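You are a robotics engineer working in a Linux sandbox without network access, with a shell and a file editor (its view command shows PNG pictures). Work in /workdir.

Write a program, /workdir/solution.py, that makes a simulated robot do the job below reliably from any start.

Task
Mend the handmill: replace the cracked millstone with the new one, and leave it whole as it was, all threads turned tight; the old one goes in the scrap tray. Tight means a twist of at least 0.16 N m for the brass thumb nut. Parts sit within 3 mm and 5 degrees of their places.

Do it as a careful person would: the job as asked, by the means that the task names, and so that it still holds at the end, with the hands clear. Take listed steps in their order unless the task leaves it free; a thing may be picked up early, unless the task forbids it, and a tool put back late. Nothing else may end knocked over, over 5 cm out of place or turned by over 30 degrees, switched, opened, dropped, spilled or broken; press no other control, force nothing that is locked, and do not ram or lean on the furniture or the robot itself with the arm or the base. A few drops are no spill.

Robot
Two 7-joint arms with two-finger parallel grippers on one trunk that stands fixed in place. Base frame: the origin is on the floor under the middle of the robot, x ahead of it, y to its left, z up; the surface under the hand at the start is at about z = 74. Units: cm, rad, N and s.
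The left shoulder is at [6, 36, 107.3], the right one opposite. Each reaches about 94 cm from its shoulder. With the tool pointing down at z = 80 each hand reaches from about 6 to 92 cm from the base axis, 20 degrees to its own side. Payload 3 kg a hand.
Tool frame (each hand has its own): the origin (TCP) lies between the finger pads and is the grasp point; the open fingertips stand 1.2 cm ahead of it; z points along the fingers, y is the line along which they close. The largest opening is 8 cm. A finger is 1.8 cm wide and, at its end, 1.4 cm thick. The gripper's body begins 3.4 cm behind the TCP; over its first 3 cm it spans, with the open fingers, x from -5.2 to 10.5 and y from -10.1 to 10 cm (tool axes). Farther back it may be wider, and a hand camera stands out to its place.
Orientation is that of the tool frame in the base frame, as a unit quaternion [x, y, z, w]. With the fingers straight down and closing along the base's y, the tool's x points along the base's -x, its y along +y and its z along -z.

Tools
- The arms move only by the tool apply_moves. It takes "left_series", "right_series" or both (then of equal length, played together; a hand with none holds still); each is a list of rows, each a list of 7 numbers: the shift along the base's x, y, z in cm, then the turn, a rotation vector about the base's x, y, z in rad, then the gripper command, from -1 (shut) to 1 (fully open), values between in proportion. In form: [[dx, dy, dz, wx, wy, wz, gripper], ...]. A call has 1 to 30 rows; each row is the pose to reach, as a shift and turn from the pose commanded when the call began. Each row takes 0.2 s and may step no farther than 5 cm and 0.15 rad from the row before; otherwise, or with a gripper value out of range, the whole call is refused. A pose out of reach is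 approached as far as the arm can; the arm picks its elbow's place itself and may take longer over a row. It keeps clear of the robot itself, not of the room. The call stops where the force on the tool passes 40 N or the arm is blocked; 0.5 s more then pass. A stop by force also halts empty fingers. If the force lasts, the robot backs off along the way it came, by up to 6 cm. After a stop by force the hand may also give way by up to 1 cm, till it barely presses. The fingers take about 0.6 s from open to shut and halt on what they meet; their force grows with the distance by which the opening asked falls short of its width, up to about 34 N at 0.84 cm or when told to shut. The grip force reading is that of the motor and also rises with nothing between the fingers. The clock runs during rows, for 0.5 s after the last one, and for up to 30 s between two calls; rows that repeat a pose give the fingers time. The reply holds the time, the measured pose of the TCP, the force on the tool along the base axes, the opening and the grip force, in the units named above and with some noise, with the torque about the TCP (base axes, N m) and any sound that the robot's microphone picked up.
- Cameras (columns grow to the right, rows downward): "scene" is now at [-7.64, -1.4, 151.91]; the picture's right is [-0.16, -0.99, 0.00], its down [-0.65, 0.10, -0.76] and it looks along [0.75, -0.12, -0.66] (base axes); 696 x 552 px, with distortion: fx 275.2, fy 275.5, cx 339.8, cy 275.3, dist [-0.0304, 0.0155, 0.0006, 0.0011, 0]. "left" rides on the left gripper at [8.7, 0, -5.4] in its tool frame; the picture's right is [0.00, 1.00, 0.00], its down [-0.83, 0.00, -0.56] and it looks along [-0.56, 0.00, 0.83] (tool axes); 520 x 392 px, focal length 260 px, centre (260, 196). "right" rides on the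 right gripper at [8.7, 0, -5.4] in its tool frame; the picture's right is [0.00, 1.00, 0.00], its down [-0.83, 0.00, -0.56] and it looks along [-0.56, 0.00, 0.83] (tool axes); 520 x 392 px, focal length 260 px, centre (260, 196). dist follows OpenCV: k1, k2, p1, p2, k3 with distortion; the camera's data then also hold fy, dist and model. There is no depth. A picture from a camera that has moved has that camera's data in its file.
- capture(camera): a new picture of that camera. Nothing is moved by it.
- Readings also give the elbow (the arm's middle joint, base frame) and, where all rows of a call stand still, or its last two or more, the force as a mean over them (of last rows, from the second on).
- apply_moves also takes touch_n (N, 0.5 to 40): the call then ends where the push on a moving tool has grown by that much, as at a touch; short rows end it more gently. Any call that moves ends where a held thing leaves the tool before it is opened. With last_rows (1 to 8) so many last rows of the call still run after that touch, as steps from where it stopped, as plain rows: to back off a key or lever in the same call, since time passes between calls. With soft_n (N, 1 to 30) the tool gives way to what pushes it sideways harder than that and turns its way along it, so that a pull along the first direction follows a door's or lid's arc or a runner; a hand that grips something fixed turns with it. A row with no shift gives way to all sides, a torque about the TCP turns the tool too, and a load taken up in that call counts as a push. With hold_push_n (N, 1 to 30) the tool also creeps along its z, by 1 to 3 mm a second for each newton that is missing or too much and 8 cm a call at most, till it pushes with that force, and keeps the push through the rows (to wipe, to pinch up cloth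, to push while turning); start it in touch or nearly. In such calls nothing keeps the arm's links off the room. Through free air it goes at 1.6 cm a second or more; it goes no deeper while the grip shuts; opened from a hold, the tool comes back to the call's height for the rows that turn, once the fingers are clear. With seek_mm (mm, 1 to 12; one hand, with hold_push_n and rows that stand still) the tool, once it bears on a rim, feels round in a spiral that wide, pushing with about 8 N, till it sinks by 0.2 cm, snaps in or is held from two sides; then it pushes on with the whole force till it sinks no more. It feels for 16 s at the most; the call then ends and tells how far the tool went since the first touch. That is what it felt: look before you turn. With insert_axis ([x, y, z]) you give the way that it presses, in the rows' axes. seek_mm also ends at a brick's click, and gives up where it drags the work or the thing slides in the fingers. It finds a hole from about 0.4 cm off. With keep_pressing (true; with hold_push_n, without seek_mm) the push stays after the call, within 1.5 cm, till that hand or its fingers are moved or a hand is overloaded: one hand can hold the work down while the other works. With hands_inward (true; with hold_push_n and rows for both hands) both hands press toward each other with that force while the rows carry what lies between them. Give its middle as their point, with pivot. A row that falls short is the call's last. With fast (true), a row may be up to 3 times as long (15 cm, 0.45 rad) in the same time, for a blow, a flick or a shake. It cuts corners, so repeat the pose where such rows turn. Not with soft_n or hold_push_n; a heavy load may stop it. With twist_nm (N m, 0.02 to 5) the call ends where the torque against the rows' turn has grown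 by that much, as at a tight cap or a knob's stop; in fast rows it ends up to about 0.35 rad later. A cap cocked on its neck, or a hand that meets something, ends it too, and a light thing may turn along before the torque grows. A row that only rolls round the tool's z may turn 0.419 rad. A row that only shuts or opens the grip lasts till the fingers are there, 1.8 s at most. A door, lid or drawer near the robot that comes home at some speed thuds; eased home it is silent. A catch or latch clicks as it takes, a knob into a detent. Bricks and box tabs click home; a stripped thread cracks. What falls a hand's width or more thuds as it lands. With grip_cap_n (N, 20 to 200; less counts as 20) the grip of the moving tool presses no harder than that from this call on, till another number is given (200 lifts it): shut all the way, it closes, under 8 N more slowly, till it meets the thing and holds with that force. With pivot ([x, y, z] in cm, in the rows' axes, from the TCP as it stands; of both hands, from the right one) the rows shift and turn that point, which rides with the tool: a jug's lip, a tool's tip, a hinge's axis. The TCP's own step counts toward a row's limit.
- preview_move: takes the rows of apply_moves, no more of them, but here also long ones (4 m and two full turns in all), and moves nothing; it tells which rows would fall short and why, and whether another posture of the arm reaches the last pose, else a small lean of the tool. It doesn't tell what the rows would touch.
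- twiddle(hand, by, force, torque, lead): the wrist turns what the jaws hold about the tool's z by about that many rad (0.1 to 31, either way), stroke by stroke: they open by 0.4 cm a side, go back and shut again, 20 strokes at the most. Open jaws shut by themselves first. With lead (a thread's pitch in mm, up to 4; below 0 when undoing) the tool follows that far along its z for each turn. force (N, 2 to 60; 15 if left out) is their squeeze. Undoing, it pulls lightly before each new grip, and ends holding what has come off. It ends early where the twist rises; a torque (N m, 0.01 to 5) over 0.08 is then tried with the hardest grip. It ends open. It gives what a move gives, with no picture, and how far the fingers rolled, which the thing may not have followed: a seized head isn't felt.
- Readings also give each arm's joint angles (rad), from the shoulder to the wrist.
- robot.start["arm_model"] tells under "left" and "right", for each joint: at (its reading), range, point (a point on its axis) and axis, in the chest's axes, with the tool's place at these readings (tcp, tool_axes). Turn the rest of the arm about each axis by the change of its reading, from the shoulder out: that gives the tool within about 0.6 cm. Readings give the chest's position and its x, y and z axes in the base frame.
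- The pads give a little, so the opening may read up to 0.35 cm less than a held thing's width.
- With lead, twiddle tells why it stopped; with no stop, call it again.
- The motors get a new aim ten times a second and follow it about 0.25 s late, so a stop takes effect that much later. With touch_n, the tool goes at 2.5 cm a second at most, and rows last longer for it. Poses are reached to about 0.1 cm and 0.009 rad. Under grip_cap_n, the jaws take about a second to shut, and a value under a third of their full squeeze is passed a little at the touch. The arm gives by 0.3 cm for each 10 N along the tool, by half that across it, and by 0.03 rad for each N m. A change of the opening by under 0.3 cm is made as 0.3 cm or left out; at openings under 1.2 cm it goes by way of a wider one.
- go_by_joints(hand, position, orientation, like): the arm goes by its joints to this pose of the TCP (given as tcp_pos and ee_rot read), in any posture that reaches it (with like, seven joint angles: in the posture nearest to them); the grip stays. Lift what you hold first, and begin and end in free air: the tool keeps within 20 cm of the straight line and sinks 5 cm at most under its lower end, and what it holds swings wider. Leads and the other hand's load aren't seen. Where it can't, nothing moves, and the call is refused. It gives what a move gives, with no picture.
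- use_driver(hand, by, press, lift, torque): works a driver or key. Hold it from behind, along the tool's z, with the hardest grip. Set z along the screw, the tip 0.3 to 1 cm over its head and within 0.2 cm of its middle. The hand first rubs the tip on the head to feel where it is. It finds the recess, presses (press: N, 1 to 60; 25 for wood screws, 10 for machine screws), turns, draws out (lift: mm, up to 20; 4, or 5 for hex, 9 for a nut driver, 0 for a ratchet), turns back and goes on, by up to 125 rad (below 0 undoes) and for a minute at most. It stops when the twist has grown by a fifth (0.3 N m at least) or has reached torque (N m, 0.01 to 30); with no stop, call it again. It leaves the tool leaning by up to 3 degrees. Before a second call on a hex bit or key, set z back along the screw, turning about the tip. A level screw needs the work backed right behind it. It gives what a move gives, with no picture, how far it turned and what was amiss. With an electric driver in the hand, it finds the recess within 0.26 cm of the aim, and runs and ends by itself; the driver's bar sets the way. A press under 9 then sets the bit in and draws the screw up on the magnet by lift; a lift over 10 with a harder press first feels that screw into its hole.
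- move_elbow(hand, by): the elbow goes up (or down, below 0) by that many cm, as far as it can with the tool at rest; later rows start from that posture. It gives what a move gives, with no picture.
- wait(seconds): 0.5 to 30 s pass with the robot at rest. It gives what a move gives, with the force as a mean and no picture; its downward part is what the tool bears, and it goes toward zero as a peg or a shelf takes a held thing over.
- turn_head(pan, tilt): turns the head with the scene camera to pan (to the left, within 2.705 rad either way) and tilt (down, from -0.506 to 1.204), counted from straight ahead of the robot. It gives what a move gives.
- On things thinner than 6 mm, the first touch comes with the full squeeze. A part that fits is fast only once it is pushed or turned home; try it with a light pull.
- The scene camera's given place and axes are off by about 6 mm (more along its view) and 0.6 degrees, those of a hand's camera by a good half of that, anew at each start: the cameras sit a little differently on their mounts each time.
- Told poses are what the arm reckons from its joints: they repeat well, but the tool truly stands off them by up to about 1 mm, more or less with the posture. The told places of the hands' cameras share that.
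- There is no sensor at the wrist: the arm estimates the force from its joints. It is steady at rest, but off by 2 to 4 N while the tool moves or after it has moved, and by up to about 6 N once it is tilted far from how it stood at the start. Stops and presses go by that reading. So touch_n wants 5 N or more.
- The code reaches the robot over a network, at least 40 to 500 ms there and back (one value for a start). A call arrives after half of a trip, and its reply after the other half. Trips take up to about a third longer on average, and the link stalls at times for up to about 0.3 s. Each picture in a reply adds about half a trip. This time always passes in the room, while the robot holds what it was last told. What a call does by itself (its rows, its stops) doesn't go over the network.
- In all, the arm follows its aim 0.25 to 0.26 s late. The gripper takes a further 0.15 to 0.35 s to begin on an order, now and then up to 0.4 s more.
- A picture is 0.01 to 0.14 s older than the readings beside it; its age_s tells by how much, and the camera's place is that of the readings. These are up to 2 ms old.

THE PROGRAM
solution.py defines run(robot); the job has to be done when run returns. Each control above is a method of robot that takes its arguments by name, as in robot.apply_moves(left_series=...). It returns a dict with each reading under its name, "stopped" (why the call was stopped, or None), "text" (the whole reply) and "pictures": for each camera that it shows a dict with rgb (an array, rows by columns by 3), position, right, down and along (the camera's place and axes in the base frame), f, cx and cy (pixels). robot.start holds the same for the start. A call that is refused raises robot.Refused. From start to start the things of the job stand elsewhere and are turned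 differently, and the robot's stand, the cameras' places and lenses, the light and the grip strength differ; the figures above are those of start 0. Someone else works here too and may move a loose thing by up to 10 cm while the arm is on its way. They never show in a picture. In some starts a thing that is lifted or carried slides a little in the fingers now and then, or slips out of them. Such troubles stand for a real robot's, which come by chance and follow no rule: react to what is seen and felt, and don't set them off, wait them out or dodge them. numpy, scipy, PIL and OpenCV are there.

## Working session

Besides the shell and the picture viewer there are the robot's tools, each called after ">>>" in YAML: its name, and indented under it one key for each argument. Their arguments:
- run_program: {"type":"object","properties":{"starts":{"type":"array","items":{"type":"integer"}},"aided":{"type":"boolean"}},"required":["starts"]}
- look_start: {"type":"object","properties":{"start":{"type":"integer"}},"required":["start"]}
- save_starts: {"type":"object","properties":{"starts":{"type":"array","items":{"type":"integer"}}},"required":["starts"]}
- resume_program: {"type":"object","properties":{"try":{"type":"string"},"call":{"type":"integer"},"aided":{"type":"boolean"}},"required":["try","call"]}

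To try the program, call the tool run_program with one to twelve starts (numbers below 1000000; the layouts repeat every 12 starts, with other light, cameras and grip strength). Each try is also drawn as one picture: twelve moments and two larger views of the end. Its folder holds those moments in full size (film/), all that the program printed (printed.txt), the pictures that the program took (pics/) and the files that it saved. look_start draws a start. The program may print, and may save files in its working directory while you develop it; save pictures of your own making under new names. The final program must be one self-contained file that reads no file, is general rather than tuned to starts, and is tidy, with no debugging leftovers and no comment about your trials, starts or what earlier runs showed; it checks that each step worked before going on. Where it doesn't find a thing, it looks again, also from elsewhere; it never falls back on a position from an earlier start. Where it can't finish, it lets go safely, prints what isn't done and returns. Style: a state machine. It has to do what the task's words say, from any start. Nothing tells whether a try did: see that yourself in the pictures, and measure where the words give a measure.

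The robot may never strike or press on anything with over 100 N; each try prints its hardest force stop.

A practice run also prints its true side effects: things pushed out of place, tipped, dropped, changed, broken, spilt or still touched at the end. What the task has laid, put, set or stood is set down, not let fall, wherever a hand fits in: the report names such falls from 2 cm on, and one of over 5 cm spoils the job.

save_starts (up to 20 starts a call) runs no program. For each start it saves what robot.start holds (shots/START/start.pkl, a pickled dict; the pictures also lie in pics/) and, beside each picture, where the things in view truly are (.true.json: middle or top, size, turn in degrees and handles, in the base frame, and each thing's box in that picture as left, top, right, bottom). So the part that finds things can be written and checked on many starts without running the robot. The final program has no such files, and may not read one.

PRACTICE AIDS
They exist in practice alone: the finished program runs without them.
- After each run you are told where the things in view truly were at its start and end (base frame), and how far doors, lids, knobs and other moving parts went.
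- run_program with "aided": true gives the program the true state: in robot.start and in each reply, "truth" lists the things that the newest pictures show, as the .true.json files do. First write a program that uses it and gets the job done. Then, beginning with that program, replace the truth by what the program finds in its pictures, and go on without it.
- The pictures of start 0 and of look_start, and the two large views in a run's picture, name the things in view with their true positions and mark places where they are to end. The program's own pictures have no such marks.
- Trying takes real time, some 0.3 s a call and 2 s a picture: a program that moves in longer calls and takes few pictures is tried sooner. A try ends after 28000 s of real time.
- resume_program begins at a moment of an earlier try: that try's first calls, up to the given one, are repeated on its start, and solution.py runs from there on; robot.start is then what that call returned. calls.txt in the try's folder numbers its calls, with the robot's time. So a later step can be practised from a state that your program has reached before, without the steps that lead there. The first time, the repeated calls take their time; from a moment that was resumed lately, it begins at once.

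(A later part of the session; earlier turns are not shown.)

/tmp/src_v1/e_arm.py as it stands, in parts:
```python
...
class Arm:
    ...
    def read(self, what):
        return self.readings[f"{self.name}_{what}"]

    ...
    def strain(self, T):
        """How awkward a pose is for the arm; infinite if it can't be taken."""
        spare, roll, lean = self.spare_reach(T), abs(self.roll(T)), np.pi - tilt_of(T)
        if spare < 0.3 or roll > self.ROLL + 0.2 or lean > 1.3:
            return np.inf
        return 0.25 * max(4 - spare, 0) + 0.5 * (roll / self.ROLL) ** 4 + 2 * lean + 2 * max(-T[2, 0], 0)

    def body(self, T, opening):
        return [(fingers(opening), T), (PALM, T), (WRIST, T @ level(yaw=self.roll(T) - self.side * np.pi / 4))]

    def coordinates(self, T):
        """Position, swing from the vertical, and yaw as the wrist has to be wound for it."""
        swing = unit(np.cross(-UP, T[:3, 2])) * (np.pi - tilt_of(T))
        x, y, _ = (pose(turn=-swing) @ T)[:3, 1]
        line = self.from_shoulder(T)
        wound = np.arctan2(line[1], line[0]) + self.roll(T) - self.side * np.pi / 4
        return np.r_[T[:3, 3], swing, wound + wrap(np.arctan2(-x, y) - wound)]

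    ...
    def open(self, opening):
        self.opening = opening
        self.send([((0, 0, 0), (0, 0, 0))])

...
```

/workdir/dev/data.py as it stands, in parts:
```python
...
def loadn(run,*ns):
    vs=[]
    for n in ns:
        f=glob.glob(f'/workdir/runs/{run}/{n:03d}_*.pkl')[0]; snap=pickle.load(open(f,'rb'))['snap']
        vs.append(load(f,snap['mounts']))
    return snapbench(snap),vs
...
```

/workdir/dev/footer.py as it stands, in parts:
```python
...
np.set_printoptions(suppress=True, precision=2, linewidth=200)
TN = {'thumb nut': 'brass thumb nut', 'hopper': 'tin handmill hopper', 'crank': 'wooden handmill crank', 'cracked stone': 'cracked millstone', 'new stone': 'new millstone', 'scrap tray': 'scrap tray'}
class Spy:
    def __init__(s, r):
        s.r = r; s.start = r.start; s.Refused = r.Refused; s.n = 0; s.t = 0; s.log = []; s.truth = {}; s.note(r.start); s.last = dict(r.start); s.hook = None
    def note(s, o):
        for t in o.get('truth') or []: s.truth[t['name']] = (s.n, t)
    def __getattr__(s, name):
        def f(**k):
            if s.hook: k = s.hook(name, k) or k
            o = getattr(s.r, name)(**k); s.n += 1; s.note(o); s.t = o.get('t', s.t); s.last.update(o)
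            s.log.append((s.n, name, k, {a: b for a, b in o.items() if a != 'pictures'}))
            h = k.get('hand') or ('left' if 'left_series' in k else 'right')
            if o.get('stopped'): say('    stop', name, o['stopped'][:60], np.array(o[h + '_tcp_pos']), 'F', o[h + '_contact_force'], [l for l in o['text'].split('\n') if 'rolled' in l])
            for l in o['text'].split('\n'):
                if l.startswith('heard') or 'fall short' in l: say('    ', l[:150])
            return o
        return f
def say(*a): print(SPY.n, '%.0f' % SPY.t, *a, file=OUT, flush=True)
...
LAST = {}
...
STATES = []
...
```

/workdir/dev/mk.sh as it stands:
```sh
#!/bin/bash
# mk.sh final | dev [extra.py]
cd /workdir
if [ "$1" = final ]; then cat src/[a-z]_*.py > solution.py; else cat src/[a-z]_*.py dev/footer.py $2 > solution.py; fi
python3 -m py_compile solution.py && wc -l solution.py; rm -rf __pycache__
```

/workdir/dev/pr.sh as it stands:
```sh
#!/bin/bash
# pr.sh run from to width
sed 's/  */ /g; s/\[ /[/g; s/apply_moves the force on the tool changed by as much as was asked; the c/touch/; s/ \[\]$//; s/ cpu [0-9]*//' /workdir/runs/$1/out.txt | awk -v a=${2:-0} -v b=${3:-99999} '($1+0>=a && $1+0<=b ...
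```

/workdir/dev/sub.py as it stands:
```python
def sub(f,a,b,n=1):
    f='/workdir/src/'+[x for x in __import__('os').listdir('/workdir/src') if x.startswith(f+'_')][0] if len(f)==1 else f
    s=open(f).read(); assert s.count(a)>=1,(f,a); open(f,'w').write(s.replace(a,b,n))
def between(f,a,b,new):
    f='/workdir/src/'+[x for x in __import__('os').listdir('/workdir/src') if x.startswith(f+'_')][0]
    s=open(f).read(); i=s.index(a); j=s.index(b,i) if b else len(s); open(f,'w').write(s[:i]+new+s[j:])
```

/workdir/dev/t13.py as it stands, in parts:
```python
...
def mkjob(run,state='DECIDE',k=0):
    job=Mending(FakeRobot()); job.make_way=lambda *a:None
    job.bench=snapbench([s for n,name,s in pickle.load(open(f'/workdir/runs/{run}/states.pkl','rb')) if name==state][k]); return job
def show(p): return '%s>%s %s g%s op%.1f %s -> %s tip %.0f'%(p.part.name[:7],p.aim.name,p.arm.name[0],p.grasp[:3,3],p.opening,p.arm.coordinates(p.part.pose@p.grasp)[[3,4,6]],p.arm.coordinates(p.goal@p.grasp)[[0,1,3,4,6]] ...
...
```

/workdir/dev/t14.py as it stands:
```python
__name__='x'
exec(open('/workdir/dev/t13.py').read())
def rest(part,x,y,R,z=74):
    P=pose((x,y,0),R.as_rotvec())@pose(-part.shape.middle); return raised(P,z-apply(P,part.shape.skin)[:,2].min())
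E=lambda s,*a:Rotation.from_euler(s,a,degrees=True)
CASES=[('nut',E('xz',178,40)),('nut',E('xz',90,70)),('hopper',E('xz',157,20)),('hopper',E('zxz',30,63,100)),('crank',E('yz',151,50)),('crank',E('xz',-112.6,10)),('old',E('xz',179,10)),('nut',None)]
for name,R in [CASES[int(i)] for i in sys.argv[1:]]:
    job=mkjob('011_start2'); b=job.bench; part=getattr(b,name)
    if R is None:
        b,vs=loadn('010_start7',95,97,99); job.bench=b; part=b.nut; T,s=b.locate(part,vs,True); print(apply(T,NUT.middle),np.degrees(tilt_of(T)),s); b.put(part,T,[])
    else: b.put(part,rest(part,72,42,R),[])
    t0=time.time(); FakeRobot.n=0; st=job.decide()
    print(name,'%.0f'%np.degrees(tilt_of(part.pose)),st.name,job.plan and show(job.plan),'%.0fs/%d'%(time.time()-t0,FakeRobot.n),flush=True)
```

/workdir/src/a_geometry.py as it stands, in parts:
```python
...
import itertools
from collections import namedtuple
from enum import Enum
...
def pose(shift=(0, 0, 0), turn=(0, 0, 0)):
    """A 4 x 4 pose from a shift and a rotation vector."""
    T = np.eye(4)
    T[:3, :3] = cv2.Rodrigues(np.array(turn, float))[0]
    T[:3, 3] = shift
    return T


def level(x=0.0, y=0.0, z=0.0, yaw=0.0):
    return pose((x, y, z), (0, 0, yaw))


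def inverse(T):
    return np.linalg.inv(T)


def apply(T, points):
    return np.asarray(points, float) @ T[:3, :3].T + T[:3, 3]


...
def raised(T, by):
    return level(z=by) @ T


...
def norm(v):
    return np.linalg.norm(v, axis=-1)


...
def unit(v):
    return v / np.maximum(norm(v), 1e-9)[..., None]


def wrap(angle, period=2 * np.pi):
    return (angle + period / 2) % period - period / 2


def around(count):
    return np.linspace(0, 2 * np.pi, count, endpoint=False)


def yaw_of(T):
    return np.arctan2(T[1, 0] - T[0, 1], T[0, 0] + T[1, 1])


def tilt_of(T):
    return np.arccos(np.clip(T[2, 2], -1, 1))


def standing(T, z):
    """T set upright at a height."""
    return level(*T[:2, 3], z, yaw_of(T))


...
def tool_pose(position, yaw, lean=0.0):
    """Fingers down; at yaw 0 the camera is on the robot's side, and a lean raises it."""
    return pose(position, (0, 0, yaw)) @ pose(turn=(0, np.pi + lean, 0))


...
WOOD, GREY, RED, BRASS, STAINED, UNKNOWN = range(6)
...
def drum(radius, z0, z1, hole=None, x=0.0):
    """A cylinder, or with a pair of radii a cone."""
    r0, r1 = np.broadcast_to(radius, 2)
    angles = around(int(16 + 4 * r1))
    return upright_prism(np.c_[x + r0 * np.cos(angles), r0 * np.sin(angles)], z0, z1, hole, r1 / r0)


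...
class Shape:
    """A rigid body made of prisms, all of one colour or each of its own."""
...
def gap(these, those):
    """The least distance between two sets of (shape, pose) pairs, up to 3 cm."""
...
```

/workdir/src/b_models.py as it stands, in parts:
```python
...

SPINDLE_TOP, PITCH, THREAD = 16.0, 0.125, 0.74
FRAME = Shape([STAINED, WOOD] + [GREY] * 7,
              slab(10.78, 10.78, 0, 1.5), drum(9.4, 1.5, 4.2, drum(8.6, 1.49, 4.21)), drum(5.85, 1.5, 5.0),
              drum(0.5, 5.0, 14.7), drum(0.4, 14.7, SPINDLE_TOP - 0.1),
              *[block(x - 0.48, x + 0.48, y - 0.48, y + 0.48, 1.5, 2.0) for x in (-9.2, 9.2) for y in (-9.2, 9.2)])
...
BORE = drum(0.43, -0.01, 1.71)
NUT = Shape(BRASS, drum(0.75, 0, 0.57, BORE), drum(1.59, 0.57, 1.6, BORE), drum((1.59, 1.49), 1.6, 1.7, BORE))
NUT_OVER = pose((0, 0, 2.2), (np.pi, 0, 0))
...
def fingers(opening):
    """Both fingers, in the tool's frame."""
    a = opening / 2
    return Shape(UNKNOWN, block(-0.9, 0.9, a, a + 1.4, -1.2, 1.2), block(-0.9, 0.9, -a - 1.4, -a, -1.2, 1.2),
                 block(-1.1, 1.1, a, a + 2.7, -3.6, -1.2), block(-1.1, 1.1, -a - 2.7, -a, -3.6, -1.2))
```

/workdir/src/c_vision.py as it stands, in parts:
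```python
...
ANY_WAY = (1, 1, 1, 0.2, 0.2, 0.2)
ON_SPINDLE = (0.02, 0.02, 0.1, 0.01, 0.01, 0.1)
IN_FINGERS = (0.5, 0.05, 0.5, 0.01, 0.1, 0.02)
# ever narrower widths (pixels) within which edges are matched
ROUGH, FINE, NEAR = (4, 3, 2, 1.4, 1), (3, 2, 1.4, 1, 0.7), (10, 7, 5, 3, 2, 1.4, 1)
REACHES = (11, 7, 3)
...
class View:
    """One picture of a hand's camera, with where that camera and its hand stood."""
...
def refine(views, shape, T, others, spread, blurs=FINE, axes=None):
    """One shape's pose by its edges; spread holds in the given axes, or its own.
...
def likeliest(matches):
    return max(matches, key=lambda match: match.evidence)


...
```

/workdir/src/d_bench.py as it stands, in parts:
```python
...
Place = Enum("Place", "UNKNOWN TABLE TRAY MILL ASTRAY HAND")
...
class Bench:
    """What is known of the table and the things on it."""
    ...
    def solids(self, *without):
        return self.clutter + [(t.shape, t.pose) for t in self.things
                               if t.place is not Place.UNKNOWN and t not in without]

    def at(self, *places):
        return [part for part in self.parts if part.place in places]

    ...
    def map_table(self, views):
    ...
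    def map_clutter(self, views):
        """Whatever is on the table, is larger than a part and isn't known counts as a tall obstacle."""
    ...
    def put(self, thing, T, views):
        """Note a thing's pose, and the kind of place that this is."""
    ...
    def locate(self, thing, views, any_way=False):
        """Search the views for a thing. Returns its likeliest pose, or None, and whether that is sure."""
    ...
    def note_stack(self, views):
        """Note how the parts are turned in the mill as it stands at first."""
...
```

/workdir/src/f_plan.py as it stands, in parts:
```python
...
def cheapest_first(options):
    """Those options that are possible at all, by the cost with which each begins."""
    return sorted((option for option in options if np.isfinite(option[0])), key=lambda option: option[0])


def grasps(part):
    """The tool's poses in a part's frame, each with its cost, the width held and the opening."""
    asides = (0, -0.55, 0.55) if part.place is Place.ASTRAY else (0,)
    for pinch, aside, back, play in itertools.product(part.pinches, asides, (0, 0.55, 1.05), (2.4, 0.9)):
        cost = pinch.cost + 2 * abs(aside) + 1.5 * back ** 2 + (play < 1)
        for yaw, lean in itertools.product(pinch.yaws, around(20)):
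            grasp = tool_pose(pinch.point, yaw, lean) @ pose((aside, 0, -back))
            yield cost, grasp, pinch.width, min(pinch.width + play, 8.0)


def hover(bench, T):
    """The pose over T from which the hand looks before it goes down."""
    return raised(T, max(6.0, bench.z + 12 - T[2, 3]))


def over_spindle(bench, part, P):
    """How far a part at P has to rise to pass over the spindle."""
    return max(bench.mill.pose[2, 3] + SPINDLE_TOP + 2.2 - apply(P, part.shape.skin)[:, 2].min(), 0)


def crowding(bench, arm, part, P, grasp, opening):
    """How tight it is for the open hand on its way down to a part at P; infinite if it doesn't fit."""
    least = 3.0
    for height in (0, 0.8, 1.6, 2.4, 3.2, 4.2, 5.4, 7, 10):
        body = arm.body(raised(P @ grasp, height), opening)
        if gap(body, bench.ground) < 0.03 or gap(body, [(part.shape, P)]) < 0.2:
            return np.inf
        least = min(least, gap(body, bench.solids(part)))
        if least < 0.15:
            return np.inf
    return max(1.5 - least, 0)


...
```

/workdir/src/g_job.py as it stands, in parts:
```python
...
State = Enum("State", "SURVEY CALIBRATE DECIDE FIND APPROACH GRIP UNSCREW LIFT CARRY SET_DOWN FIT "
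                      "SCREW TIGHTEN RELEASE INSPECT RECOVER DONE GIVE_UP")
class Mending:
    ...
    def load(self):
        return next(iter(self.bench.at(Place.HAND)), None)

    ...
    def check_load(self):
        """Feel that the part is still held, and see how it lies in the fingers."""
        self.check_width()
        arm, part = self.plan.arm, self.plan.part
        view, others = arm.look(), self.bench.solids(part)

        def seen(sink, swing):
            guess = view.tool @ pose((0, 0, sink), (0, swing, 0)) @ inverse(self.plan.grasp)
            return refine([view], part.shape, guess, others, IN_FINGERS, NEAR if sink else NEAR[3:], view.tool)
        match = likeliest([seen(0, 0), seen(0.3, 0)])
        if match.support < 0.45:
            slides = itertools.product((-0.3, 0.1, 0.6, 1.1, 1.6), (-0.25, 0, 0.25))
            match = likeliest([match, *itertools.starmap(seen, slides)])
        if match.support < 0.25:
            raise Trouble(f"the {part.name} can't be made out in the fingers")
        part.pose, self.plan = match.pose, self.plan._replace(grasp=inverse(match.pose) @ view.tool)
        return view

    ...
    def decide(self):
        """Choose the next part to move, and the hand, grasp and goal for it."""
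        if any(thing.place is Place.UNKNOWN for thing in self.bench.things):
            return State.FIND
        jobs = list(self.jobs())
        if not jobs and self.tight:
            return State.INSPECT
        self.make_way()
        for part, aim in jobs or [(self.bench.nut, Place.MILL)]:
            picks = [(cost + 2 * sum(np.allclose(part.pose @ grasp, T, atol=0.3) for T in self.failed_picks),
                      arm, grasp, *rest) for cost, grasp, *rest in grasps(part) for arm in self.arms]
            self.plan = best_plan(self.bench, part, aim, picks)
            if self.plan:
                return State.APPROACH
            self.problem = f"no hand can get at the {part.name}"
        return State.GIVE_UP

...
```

View /tmp/m.png

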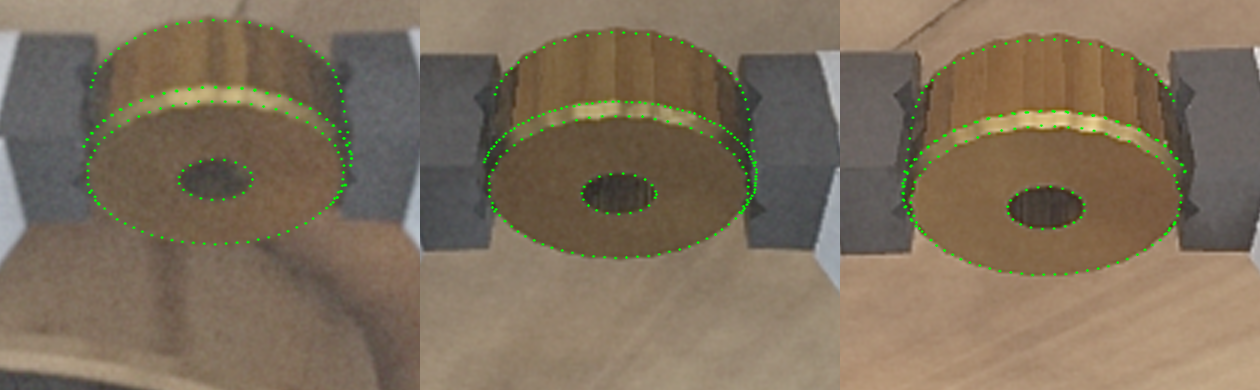

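```bash
cd /workdir && for i in 0 1 2 4 5 6 7 8 9 10 11; do dev/pr.sh 011_start$i | grep "held" | head -2 | sed 's/\[[0-9. -]*\] yaw [0-9.-]* tilt/tilt/; s/^[0-9]* [0-9]* held//; s/yaw.*//' | tr '\n' ' '; echo; done
cat > /tmp/t.py <<'EOF'
exec(open('/workdir/dev/data.py').read())
b,vs=loadn('010_start7',95,97,99); T,s=b.locate(b.nut,vs,True); others=b.solids(b.nut)
if tilt_of(T)<1.5: T=T@NUT_OVER
T=refine(vs,NUT,T,others,ANY_WAY).pose
res=[]
def mk(r,h,ch,R=1.59):
    return Shape(BRASS,drum(r,0,h,BORE),drum((R-ch,R),h,h+ch,BORE),drum(R,h+ch,1.7-ch,BORE),drum((R,R-ch),1.7-ch,1.7,BORE))
for r,h,ch in itertools.product((0.55,0.6,0.65,0.7),(0.5,0.6),(0.1,0.13)):
    sh=mk(r,h,ch); m=refine(vs,sh,T,others,ANY_WAY); m2=refine(vs,sh,m.pose@pose((0,0,1.7+h),(np.pi,0,0)),others,ANY_WAY)
    res.append((round(m.evidence),round(m2.evidence),round(m.support,2),r,h,ch,apply(m.pose,sh.middle)))
for r in sorted(res,key=lambda r:-r[0])[:8]: print(*r)
EOF
python3 /tmp/t.py
```

```text
 [-0.08 0.04 1.21] w 3.13 sup 0.66 tilt 0.7 | err(0) [0.03 0.11 -0.07]   [-0. -0.09 1.2 ] w 3.13 sup 0.75 tilt 0.4 | err(0) [-0.07 0.05 -0.09]  
 [-0.01 0.1 1.26] w 3.1 sup 0.52 tilt 1.5 | err(0) [-0.04 0.06 -0.09]   [-0.07 0.2 1.27] w 3.1 sup 0.56 tilt 1.2 | err(0) [0.06 -0.09 -0.12]  
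 [0.05 0.09 1.3 ] w 3.14 sup 0.61 tilt 0.4 | err(0) [0.04 0.03 -0.08]   [-0.02 0.06 1.35] w 3.14 sup 0.66 tilt 0.4 | err(0) [0.07 -0.03 -0.12]  
 [-0.11 0.06 1.44] w 3.11 sup 0.56 tilt 0.7 | err(0) [-0.05 0.1 -0.08]   [0.01 0.09 1.41] w 3.11 sup 0.67 tilt 0.4 | err(0) [0.01 -0.01 0.05]  
 [-0.07 -0.05 1.46] w 3.15 sup 0.69 tilt 0.5 | err(0) [-0.06 0.07 -0.06]   [0.06 -0.07 1.47] w 3.15 sup 0.72 tilt 0.3 | err(0) [-0.07 0.03 -0.05]  
 [-0.04 0.03 1.39] w 3.14 sup 0.58 tilt 0.5 | err(0) [-0.04 -0.04 -0.03]   [0.04 -0.04 1.36] w 3.14 sup 0.68 tilt 0.3 | err(0) [-0.06 -0.04 -0.01]  
 [-0.11 0.15 1.32] w 3.13 sup 0.66 tilt 0.5 | err(0) [0.03 0.1 -0.07]   [-0.06 -0.02 1.29] w 3.13 sup 0.80 tilt 0.2 | err(0) [0.03 0.09 -0.11]  
 [-0.04 -0.01 1.38] w 3.1 sup 0.59 tilt 0.9 | err(0) [-0.03 0.03 -0.08]   [0.02 0.19 1.39] w 3.1 sup 0.66 tilt 0.5 | err(0) [-0.03 -0.02 -0.09]  
 [0.02 0.02 1.35] w 3.13 sup 0.66 tilt 0.3 | err(0) [0.05 0.03 0.09]   [-0.03 -0.06 1.45] w 3.13 sup 0.73 tilt 0.4 | err(0) [0.05 -0.01 0.09]  
 [-0.03 0.09 1.46] w 3.15 sup 0.52 tilt 0.9 | err(0) [0.01 0.1 -0.05]   [-0.02 -0.09 1.43] w 3.15 sup 0.66 tilt 0.3 | err(0) [0.01 0.03 -0.05]  
 [0.09 0.03 1.36] w 3.15 sup 0.69 tilt 0.5 | err(0) [0.05 0.07 -0.09]   [-0.06 -0.01 1.65] w 3.15 sup 0.78 tilt 0.3 | err(0) [0.06 0.01 -0.04]  
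73 71 0.47 0.6 0.5 0.1 [76.69 12.02 77.21]
69 72 0.47 0.65 0.5 0.1 [76.68 12.02 77.22]
65 62 0.46 0.55 0.5 0.1 [76.69 12.01 77.21]
65 65 0.46 0.7 0.5 0.1 [76.71 12.01 77.18]
65 61 0.44 0.7 0.6 0.1 [76.68 11.99 77.2 ]
62 59 0.45 0.65 0.5 0.13 [76.67 12.04 77.29]
61 58 0.43 0.65 0.6 0.1 [76.63 12.03 77.3 ]
59 61 0.44 0.7 0.5 0.13 [76.69 12.02 77.22]
```

```bash
cd /workdir && python3 - <<'EOF'
exec(open('dev/sub.py').read())
between('b',"NUT = Shape(","NUT_OVER",'''NUT = Shape(BRASS, drum(0.6, 0, 0.5, BORE), drum((1.49, 1.59), 0.5, 0.6, BORE), drum(1.59, 0.6, 1.6, BORE),
            drum((1.59, 1.49), 1.6, 1.7, BORE))
''')
EOF
cat > /tmp/t.py <<'EOF'
__name__='x'
exec(open('/workdir/dev/t13.py').read())
job=mkjob('011_start2')
b,vs=loadn('010_start7',95,97,99); job.bench=b; part=b.nut; T,s=b.locate(part,vs,True)
if tilt_of(T)<1.5: T=T@NUT_OVER
b.put(part,T,[]); print(part.middle-b.mill.pose[:3,3],T[:3,2],norm((apply(T,(0,0,1.1))-b.mill.pose[:3,3])[:2]))
res=[]
for c,g,w,op in grasps(part):
    P=T@g
    if op<4.5 and P[2,2]<-0.5:
        f=gap([(fingers(op),P)],b.solids(part))
        if f>-0.1:
            arm=job.arms[0]
            res.append((round(f,2),round(min(gap([(fingers(op),raised(P,h))],b.solids(part)) for h in (0.8,1.6,2.4,3.2,5)),2),round(gap(arm.body(P,op)[1:],b.solids(part)),2),round(gap(arm.body(P,op)[1:],[(FRAME,b.mill.pose)]),2),c,g[:3,3],arm.coordinates(P)[2:],[round(a.strain(P),1) for a in job.arms]))
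for r in sorted(res,key=lambda r:-r[0])[:14]: print(*r)
EOF
python3 /tmp/t.py | sed 's/np.float64//g'
```

```text
[-1.35  6.96  3.27] [-0.06  0.86 -0.5 ] 7.3017479891409955
-0.05 -0.03 -0.82 1.83 4.75375 [-0.83  0.    0.  ] [78.36 -0.2  -0.11  0.   -1.46] [(0.9), inf]
-0.05 -0.03 -1.43 -1.07 4.75375 [-0.83  0.    0.  ] [78.36 -0.2  -0.11  0.    1.68] [(1.1), inf]
```

```bash
cd /workdir && python3 - <<'EOF'
exec(open('dev/sub.py').read())
sub('f',"def grasps(part):","def grasps(bench, part):")
sub('f',"""            yield cost, grasp, pinch.width, min(pinch.width + play, 8.0)
""","""            yield cost, grasp, pinch.width, min(pinch.width + play, 8.0)
    if part is bench.nut:
        yield from trough_grasps(bench.mill, part)


def trough_grasps(mill, nut):
    \"\"\"For a nut in the mill's trough: grasps with both fingers down in it, closing along it.\"\"\"
    out = (nut.middle - mill.middle) * (1, 1, 0)
    if abs(norm(out) - TROUGH) < 2:
        point = nut.middle + TROUGH * unit(out) - out
        for turn, lean, back in itertools.product(around(2), (-0.2, 0, 0.2), (0.6, 0.9)):
            grasp = inverse(nut.pose) @ tool_pose(point, np.arctan2(out[1], out[0]) + turn, lean) @ level(z=-back)
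            width = round(np.ptp(apply(inverse(grasp), NUT.skin)[:, 1]), 1)
            yield 4 + back, grasp, width, width + 0.8
""")
sub('b',"SPINDLE_TOP, PITCH, THREAD = 16.0, 0.125, 0.74","SPINDLE_TOP, PITCH, THREAD, TROUGH = 16.0, 0.125, 0.74, 6.7")
sub('g',"in grasps(part) for","in grasps(self.bench, part) for")
between('g',"        def seen(sink, swing):","        if match.support < 0.25:",'''        def seen(sink, swing, spread, blurs=NEAR):
            guess = view.tool @ pose((0, 0, sink), (0, swing, 0)) @ inverse(self.plan.grasp)
            return refine([view], part.shape, guess, others, spread, blurs, view.tool)
        match = likeliest([seen(0, 0, IN_FINGERS, NEAR[3:]), seen(0.3, 0, IN_FINGERS)])
        if match.support < 0.45:
            slides = itertools.product((-0.3, 0.1, 0.6, 1.1, 1.6), (-0.25, 0, 0.25), (IN_FINGERS, ASKEW))
            match = likeliest([match, *itertools.starmap(seen, slides)])
''')
sub('c',"IN_FINGERS = (0.5, 0.05, 0.5, 0.01, 0.1, 0.02)\n","IN_FINGERS = (0.5, 0.05, 0.5, 0.01, 0.1, 0.02)\nASKEW = (0.5, 0.1, 0.5, 0.15, 0.15, 0.15)\n")
s=open('dev/footer.py').read()
s=s.replace("            if s.hook: k = s.hook(name, k) or k\n            o = getattr(s.r, name)(**k); s.n += 1;","            if s.t > LIMIT: raise SystemError('time limit')\n            fake = s.hook and s.hook(name, k)\n            o = getattr(s.r, name)(**k)\n            if fake: o['stopped'] = 'TEST: the held thing left the tool'\n            s.n += 1;")
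s=s.replace("class Spy:","LIMIT = 1800\nclass Spy:")
open('dev/footer.py','w').write(s)
EOF
cat > dev/drops.py <<'EOF'
def experiment(job):
    rng = np.random.default_rng([SEED, int(abs(SPY.start['left_tcp_pos'][0]) * 100), int(SPY.start['pictures']['scene']['rgb'][::7, ::7].sum())])
    st = dict(n=0, at=None, gone=0, key=None)
    def hook(name, k):
        if name != 'apply_moves' or LAST.get('state') != 'CARRY' or not job.load: return
        arm, part = job.plan[:2]
        if st['key'] != len(STATES):
            st['key'] = len(STATES); st['gone'] = 0
            d = (job.plan.goal @ job.plan.grasp - arm.pose)[:3, 3]
            st['at'] = rng.uniform(0, 0.95 * (norm(d[:2]) + abs(d[2]))) if rng.random() < P.get(part.name, P0) and st['n'] < MOST else None
            if st['at'] is not None and part.name == 'thumb nut' and norm((arm.pose - job.bench.mill.pose)[:2, 3]) < 1 and rng.random() < NEARMILL: st['at'] = rng.uniform(0, 7)
        if st['at'] is None: return
        rows = k[arm.name + '_series']; prev = np.zeros(3)
        for i, r in enumerate(rows):
            st['gone'] += norm(np.array(r[:3]) - prev); prev = np.array(r[:3])
            if st['gone'] >= st['at']:
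                del rows[i + 4:]
                for q in rows[i:]: q[6] = min(1.0, (job.plan.width + 0.9) / 4 - 1)
                st['at'] = None; st['n'] += 1; say('  TEST DROP', part.name, arm.pose[:3, 3] + prev)
                return True
    SPY.hook = hook
EOF
echo "SEED, MOST, P0, NEARMILL, P = 1, 4, 0.4, 0.4, {}" > /tmp/cfg.py; cat dev/drops.py >> /tmp/cfg.py
sed -i 's/grasps(part)/grasps(b,part)/' dev/t1*.py; python3 dev/t14.py 7 & python3 dev/t13.py 3 7; wait
cat > dev/t15.py <<'EOF'
__name__='x'
exec(open('/workdir/dev/t13.py').read())
import json
_p=presence; PR=[]
def presence(*a): r=_p(*a); PR.append(r); return r
for n in sys.argv[1:]:
    s=pickle.load(open(f'/workdir/shots/{n}/start.pkl','rb')); b=Bench(); t0=time.time()
    vs=[View(s['pictures'][h],np.eye(4),pose(s[h+'_tcp_pos'],Rotation.from_quat(s[h+'_ee_rot']).as_rotvec()),8.0) for h in('left','right')]
    tr={t['name']:t for h in('scene','left','right') for t in (lambda j:j if isinstance(j,list) else j['things'])(json.load(open(f'/workdir/shots/{n}/pics/000_{h}.true.json')))}
    out=[str(b.map_table(vs))]
    for th,nm in ((b.mill,'brass thumb nut'),(b.tray,'scrap'),(b.new,'new millstone')):
        if th is b.new: b.note_stack(vs); b.map_clutter(vs)
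        T,sure=b.locate(th,vs)
        if T is None: out.append('NONE'); break
        b.put(th,standing(T,b.z),[]); t=tr[nm]; c=t.get('centre') or t.get('top')
        out.append('%s %.2f d%.1f y%.0f'%('ok' if sure else 'UNSURE',PR[-1],norm(T[:2,3]-c[:2]),np.degrees(wrap(yaw_of(T)-np.radians(t['yaw']),th.period))))
    print(n,' | '.join(out),'crank %.0f'%np.degrees(b.crank.first_yaw),[int(c.low[0]) for c,_ in b.clutter],b.table.low[:2],b.table.high[:2],'%.0fs'%(time.time()-t0),flush=True)
EOF
python3 dev/t15.py $(seq 100 109) & python3 dev/t15.py $(seq 110 119); wait
```

```text
[76.68 12.01 77.22] 119.99711812911065 True
nut 120 APPROACH new sto>TABLE l g[-0.    0.    3.65] op7.0 [-0.   -0.   -0.84] -> [78.   28.   -0.   -0.   -0.84] tip 0 12s/1
3 INSPECT thumb>TA r(74,-40) l0 2s/2 hoppe>TA l(74,44) l0 5s/1 crank>TA r(77,-52) l0 4s/1 crack>TR r(77,-22) l36 1s/1 new s>MI l(72,0) l36 1s/1 crank>MI r(73,-8) l0 0s/1 hoppe>MI l(73,0) l0 1s/1 thumb>MI r(73,0) l0 0s/1
7 INSPECT thumb>TA l(80,38) l0 2s/1 hoppe>TA l(78,52) l0 4s/1 crank>TA r(79,-40) l0 3s/2 crack>TR r(73,-24) l36 1s/1 new s>MI l(77,5) l36 1s/1 crank>MI r(78,-3) l0 0s/1 hoppe>MI l(78,5) l0 1s/1 thumb>MI l(78,5) l0 0s/1
100 True | ok 1.54 d0.3 y-0 | ok 1.81 d0.5 y-0 | ok 2.13 d0.1 y-2 crank -90 [85] [ 56. -69.] [129.  69.] 7s
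110 True | ok 1.41 d0.4 y-0 | ok 1.65 d0.1 y-0 | ok 2.01 d0.4 y1 crank -91 [90] [ 55. -68.] [129.  68.] 7s
101 True | ok 1.33 d0.6 y0 | ok 1.55 d0.6 y-0 | ok 1.92 d0.4 y-1 crank -90 [93] [ 58. -78.] [129.  55.] 6s
111 True | ok 1.38 d0.3 y0 | ok 1.58 d0.2 y0 | ok 1.93 d0.6 y1 crank -91 [97, 108] [ 55. -69.] [129.  68.] 6s
102 True | ok 1.35 d0.1 y-0 | ok 1.67 d0.3 y-0 | ok 1.81 d0.2 y2 crank -92 [92] [ 54. -59.] [129.  80.] 6s
112 True | ok 1.32 d0.3 y-0 | ok 1.65 d0.1 y-0 | ok 1.93 d0.3 y-0 crank -90 [85, 107] [ 55. -70.] [129.  68.] 6s
103 True | ok 1.27 d0.3 y-0 | ok 1.75 d0.1 y-0 | ok 1.95 d0.5 y-1 crank -92 [91, 106] [ 59. -65.] [129.  73.] 6s
113 True | ok 1.44 d0.3 y-0 | ok 1.81 d0.3 y0 | ok 1.93 d0.3 y-0 crank -90 [94] [ 54. -74.] [129.  55.] 6s
104 True | ok 1.37 d0.4 y0 | ok 1.47 d0.2 y1 | ok 1.83 d0.5 y-2 crank -90 [97, 101] [ 54. -69.] [129.  69.] 6s
114 True | ok 1.42 d0.4 y-0 | ok 1.76 d0.5 y0 | ok 1.86 d0.5 y2 crank -90 [90] [ 53. -57.] [129.   72.8] 6s
105 True | ok 1.47 d0.3 y-1 | ok 1.76 d0.6 y-1 | ok 2.15 d0.3 y-2 crank -91 [95] [ 55. -69.] [129.  68.] 6s
115 True | ok 1.15 d0.4 y0 | ok 1.61 d0.6 y-0 | ok 1.82 d0.5 y0 crank -89 [91] [ 59.  -63.8] [129.  74.] 6s
106 True | ok 1.26 d0.5 y0 | ok 1.84 d0.6 y0 | ok 1.93 d0.6 y0 crank -82 [95] [ 55. -70.] [129.  70.] 6s
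116 True | ok 1.35 d0.3 y0 | ok 1.68 d0.4 y1 | ok 1.77 d0.4 y1 crank -89 [98, 108] [ 54. -70.] [129.  66.] 6s
107 True | ok 1.40 d0.2 y1 | ok 1.74 d0.6 y0 | ok 1.97 d0.3 y1 crank -89 [95] [ 55. -65.] [129.  75.] 6s
117 True | ok 1.30 d0.3 y-1 | ok 1.40 d0.3 y1 | ok 2.01 d0.3 y-1 crank -90 [95] [ 55. -69.] [129.  68.] 6s
108 True | ok 1.10 d0.6 y-3 | ok 1.63 d0.3 y-0 | ok 1.96 d0.7 y5 crank -91 [96, 111] [ 54. -74.] [129.  65.] 6s
118 True | ok 1.31 d0.5 y-1 | ok 1.67 d0.6 y0 | ok 1.91 d0.7 y-3 crank -91 [95] [ 55. -70.] [129.  70.] 6s
109 True | ok 1.32 d0.5 y0 | ok 1.72 d0.4 y0 | ok 2.01 d0.7 y2 crank -90 [93, 111] [ 54. -60.] [129.   75.5] 6s
119 True | ok 1.14 d0.5 y0 | ok 1.56 d0.5 y-1 | ok 1.75 d0.8 y-0 crank -92 [94, 112] [ 54.  -64.4] [129.  73.] 6s
```

```bash
cd /workdir && python3 - <<'EOF'
exec(open('dev/sub.py').read())
between('g',"            for neighbour in bench.at(Place.TABLE)","        elif blocking and",'''            neighbours = [(norm((other.middle - part.middle)[:2]), other) for part in astray
                          for other in bench.at(Place.TABLE, Place.TRAY) + bench.at(Place.MILL)[-1:]]
            yield from ((other, Place.TABLE) for distance, other in cheapest_first(neighbours) if 0 < distance < 15)
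''')
EOF
cat > /tmp/t.py <<'EOF'
__name__='x'
exec(open('/workdir/dev/t13.py').read())
job=mkjob('011_start2')
b,vs=loadn('010_start7',95,97,99); job.bench=b; part=b.nut; T,s=b.locate(part,vs,True)
b.put(part,T,[]); arm=job.arms[0]
for c,g,w,op in trough_grasps(b.mill,part):
    P=T@g
    print(w,arm.coordinates(P)[[2,3,4,6]],np.array([gap([(fingers(op),P)],b.solids(part)),gap([(fingers(op),P)],[(NUT,T)])]+[gap(arm.body(P,op)[1:],[(t.shape,t.pose)]) for t in (b.mill,b.old,b.crank,b.hopper)]+[a.strain(P) for a in job.arms]))
for _ in range(5):
    t0=time.time(); st=job.decide(); p=job.plan; print(st.name,p and show(p),'%.0f'%(time.time()-t0))
    if not p or p.part is part: break
    b.put(p.part,p.goal,[])
EOF
python3 /tmp/t.py
```

```text
3.3 [77.81  0.2   0.04  1.76] [-0.24  0.21 -1.32 -1.39 -1.67 -1.59   inf   inf]
3.3 [78.1   0.2   0.04  1.76] [-0.27  0.2  -1.32 -1.16 -1.67 -1.77   inf   inf]
3.3 [77.82  0.    0.    1.76] [ 0.12  0.22 -0.72 -1.62 -1.04 -1.68   inf   inf]
3.3 [78.12  0.    0.    1.76] [ 0.2   0.21 -0.72 -1.62 -0.74 -1.68   inf   inf]
3.3 [77.81 -0.2  -0.04  1.76] [ 0.06  0.25 -1.62 -0.27  0.52 -1.7   1.07   inf]
3.3 [78.1  -0.2  -0.04  1.76] [ 0.08  0.22 -1.62 -0.3   0.51 -1.7   1.07   inf]
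3.3 [77.81 -0.2  -0.04 -1.38] [ 0.06  0.22  1.84 -0.06  0.44 -0.74  0.8    inf]
3.3 [78.1  -0.2  -0.04 -1.38] [ 0.08  0.25  1.86  0.09  0.73 -0.74  0.8    inf]
3.3 [77.82 -0.   -0.   -1.38] [ 0.12  0.23  1.01 -1.   -0.24 -1.2   0.     inf]
3.3 [78.12 -0.   -0.   -1.38] [ 0.2   0.2   1.01 -0.83  0.06 -1.2   0.     inf]
3.3 [77.81  0.2   0.04 -1.38] [-0.25  0.22 -1.32 -1.12 -0.55 -1.59  0.62   inf]
3.3 [78.1   0.2   0.04 -1.38] [-0.26  0.24 -1.32 -1.12 -0.52 -1.77  0.62   inf]
APPROACH hopper>TABLE l g[-0.   -0.    5.95] op4.2 [ 0.    0.   -1.17] -> [80.   40.   -0.   -0.   -1.17] tip 0 9
APPROACH crank>TABLE r g[8.   0.   6.75] op4.4 [ 0.   -0.    3.14] -> [ 78.95 -40.02   0.     0.     1.57] tip 0 8
APPROACH cracked>TABLE l g[-0.   -0.62  3.95] op7.0 [ 0.   -0.63 -3.14] -> [78.   53.38  0.63  0.   -1.57] tip 0 7
APPROACH new sto>TABLE l g[-0.    0.    3.65] op7.0 [-0.   -0.   -0.84] -> [78.   26.   -0.   -0.   -0.84] tip 0 7
APPROACH new sto>TABLE l g[-0.    0.    3.65] op7.0 [-0.   -0.   -0.84] -> [78.   26.   -0.   -0.   -0.84] tip 0 6
```

```bash
cd /workdir && python3 - <<'EOF'
exec(open('dev/sub.py').read())
sub('f',"1.5 * back ** 2 + (play < 1)","1.5 * back + 0.6 * (play < 1)")
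sub('f',"gap(body, [(part.shape, P)]) < 0.2","gap(body, [(part.shape, P)]) < 0.15")
sub('f',"if least < 0.15:","if least < 0.08:")
sub('f',"    return max(1.5 - least, 0)\n","    return max(1.5 - least, 0) + 5 * max(0.5 - least, 0)\n")
sub('f',"""    out = (nut.middle - mill.middle) * (1, 1, 0)
    if abs(norm(out) - TROUGH) < 2:
        point = nut.middle + TROUGH * unit(out) - out
        for turn, lean, back in itertools.product(around(2), (-0.2, 0, 0.2), (0.6, 0.9)):
""","""    wheel = apply(nut.pose, (0, 0, 1.1))
    out = (wheel - mill.middle) * (1, 1, 0)
    if abs(norm(out) - TROUGH) < 2:
        for turn, lean, back, aside in itertools.product(around(2), (-0.25, 0, 0.25), (0.6, 0.95), (-0.15, 0, 0.15)):
            point = wheel + (TROUGH + aside) * unit(out) - out
""")
sub('g',"""        for part, aim in jobs or [(self.bench.nut, Place.MILL)]:
""","""        for part, aim in jobs or [(self.bench.nut, Place.MILL)]:
            if self.moves[part] > 14:
                self.problem = f"moving the {part.name} again and again doesn't help"
                continue
""")
sub('g',"""            if self.plan:
                return State.APPROACH
""","""            if self.plan:
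                self.moves[part] += 1
                return State.APPROACH
""")
sub('g',"""        self.plan, self.failed_picks, self.tight, self.problem = None, [], False, \"\"""","""        self.plan, self.tight, self.problem = None, False, ""
        self.moves, self.failed_picks = Counter(), []""")
sub('a',"from collections import namedtuple","from collections import Counter, namedtuple")
EOF
sed -i '/^for c,g,w,op in trough/,+2d' /tmp/t.py; python3 /tmp/t.py & python3 dev/t13.py 0 7; wait; dev/mk.sh dev /tmp/cfg.py
```

```text
0 INSPECT thumb>TA l(70,14) l0 2s/2 hoppe>TA r(74,-50) l0 5s/2 crank>TA r(81,-44) l0 2s/1 crack>TR r(73,-29) l36 1s/1 new s>MI l(72,-5) l36 0s/1 crank>MI r(73,-13) l0 1s/1 hoppe>MI r(73,-5) l0 1s/2 thumb>MI l(73,-5) l0 0s/1
7 INSPECT thumb>TA l(80,38) l0 2s/1 hoppe>TA l(78,52) l0 4s/2 crank>TA r(79,-40) l18 2s/1 crack>TR r(73,-24) l36 1s/1 new s>MI l(77,5) l36 1s/1 crank>MI r(78,-3) l0 0s/1 hoppe>MI l(78,5) l0 2s/2 thumb>MI l(78,5) l0 0s/1
APPROACH hopper>TABLE l g[0.  0.  5.4] op2.7 [ 0.    0.   -1.17] -> [80.   40.   -0.   -0.   -1.17] tip 0 14
APPROACH thumb n>TABLE l g[-0.53 -0.11  0.2 ] op4.1 [-0.25 -0.05 -1.38] -> [76.11 57.19  0.7   0.03 -1.42] tip 66 7
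1543 solution.py
```

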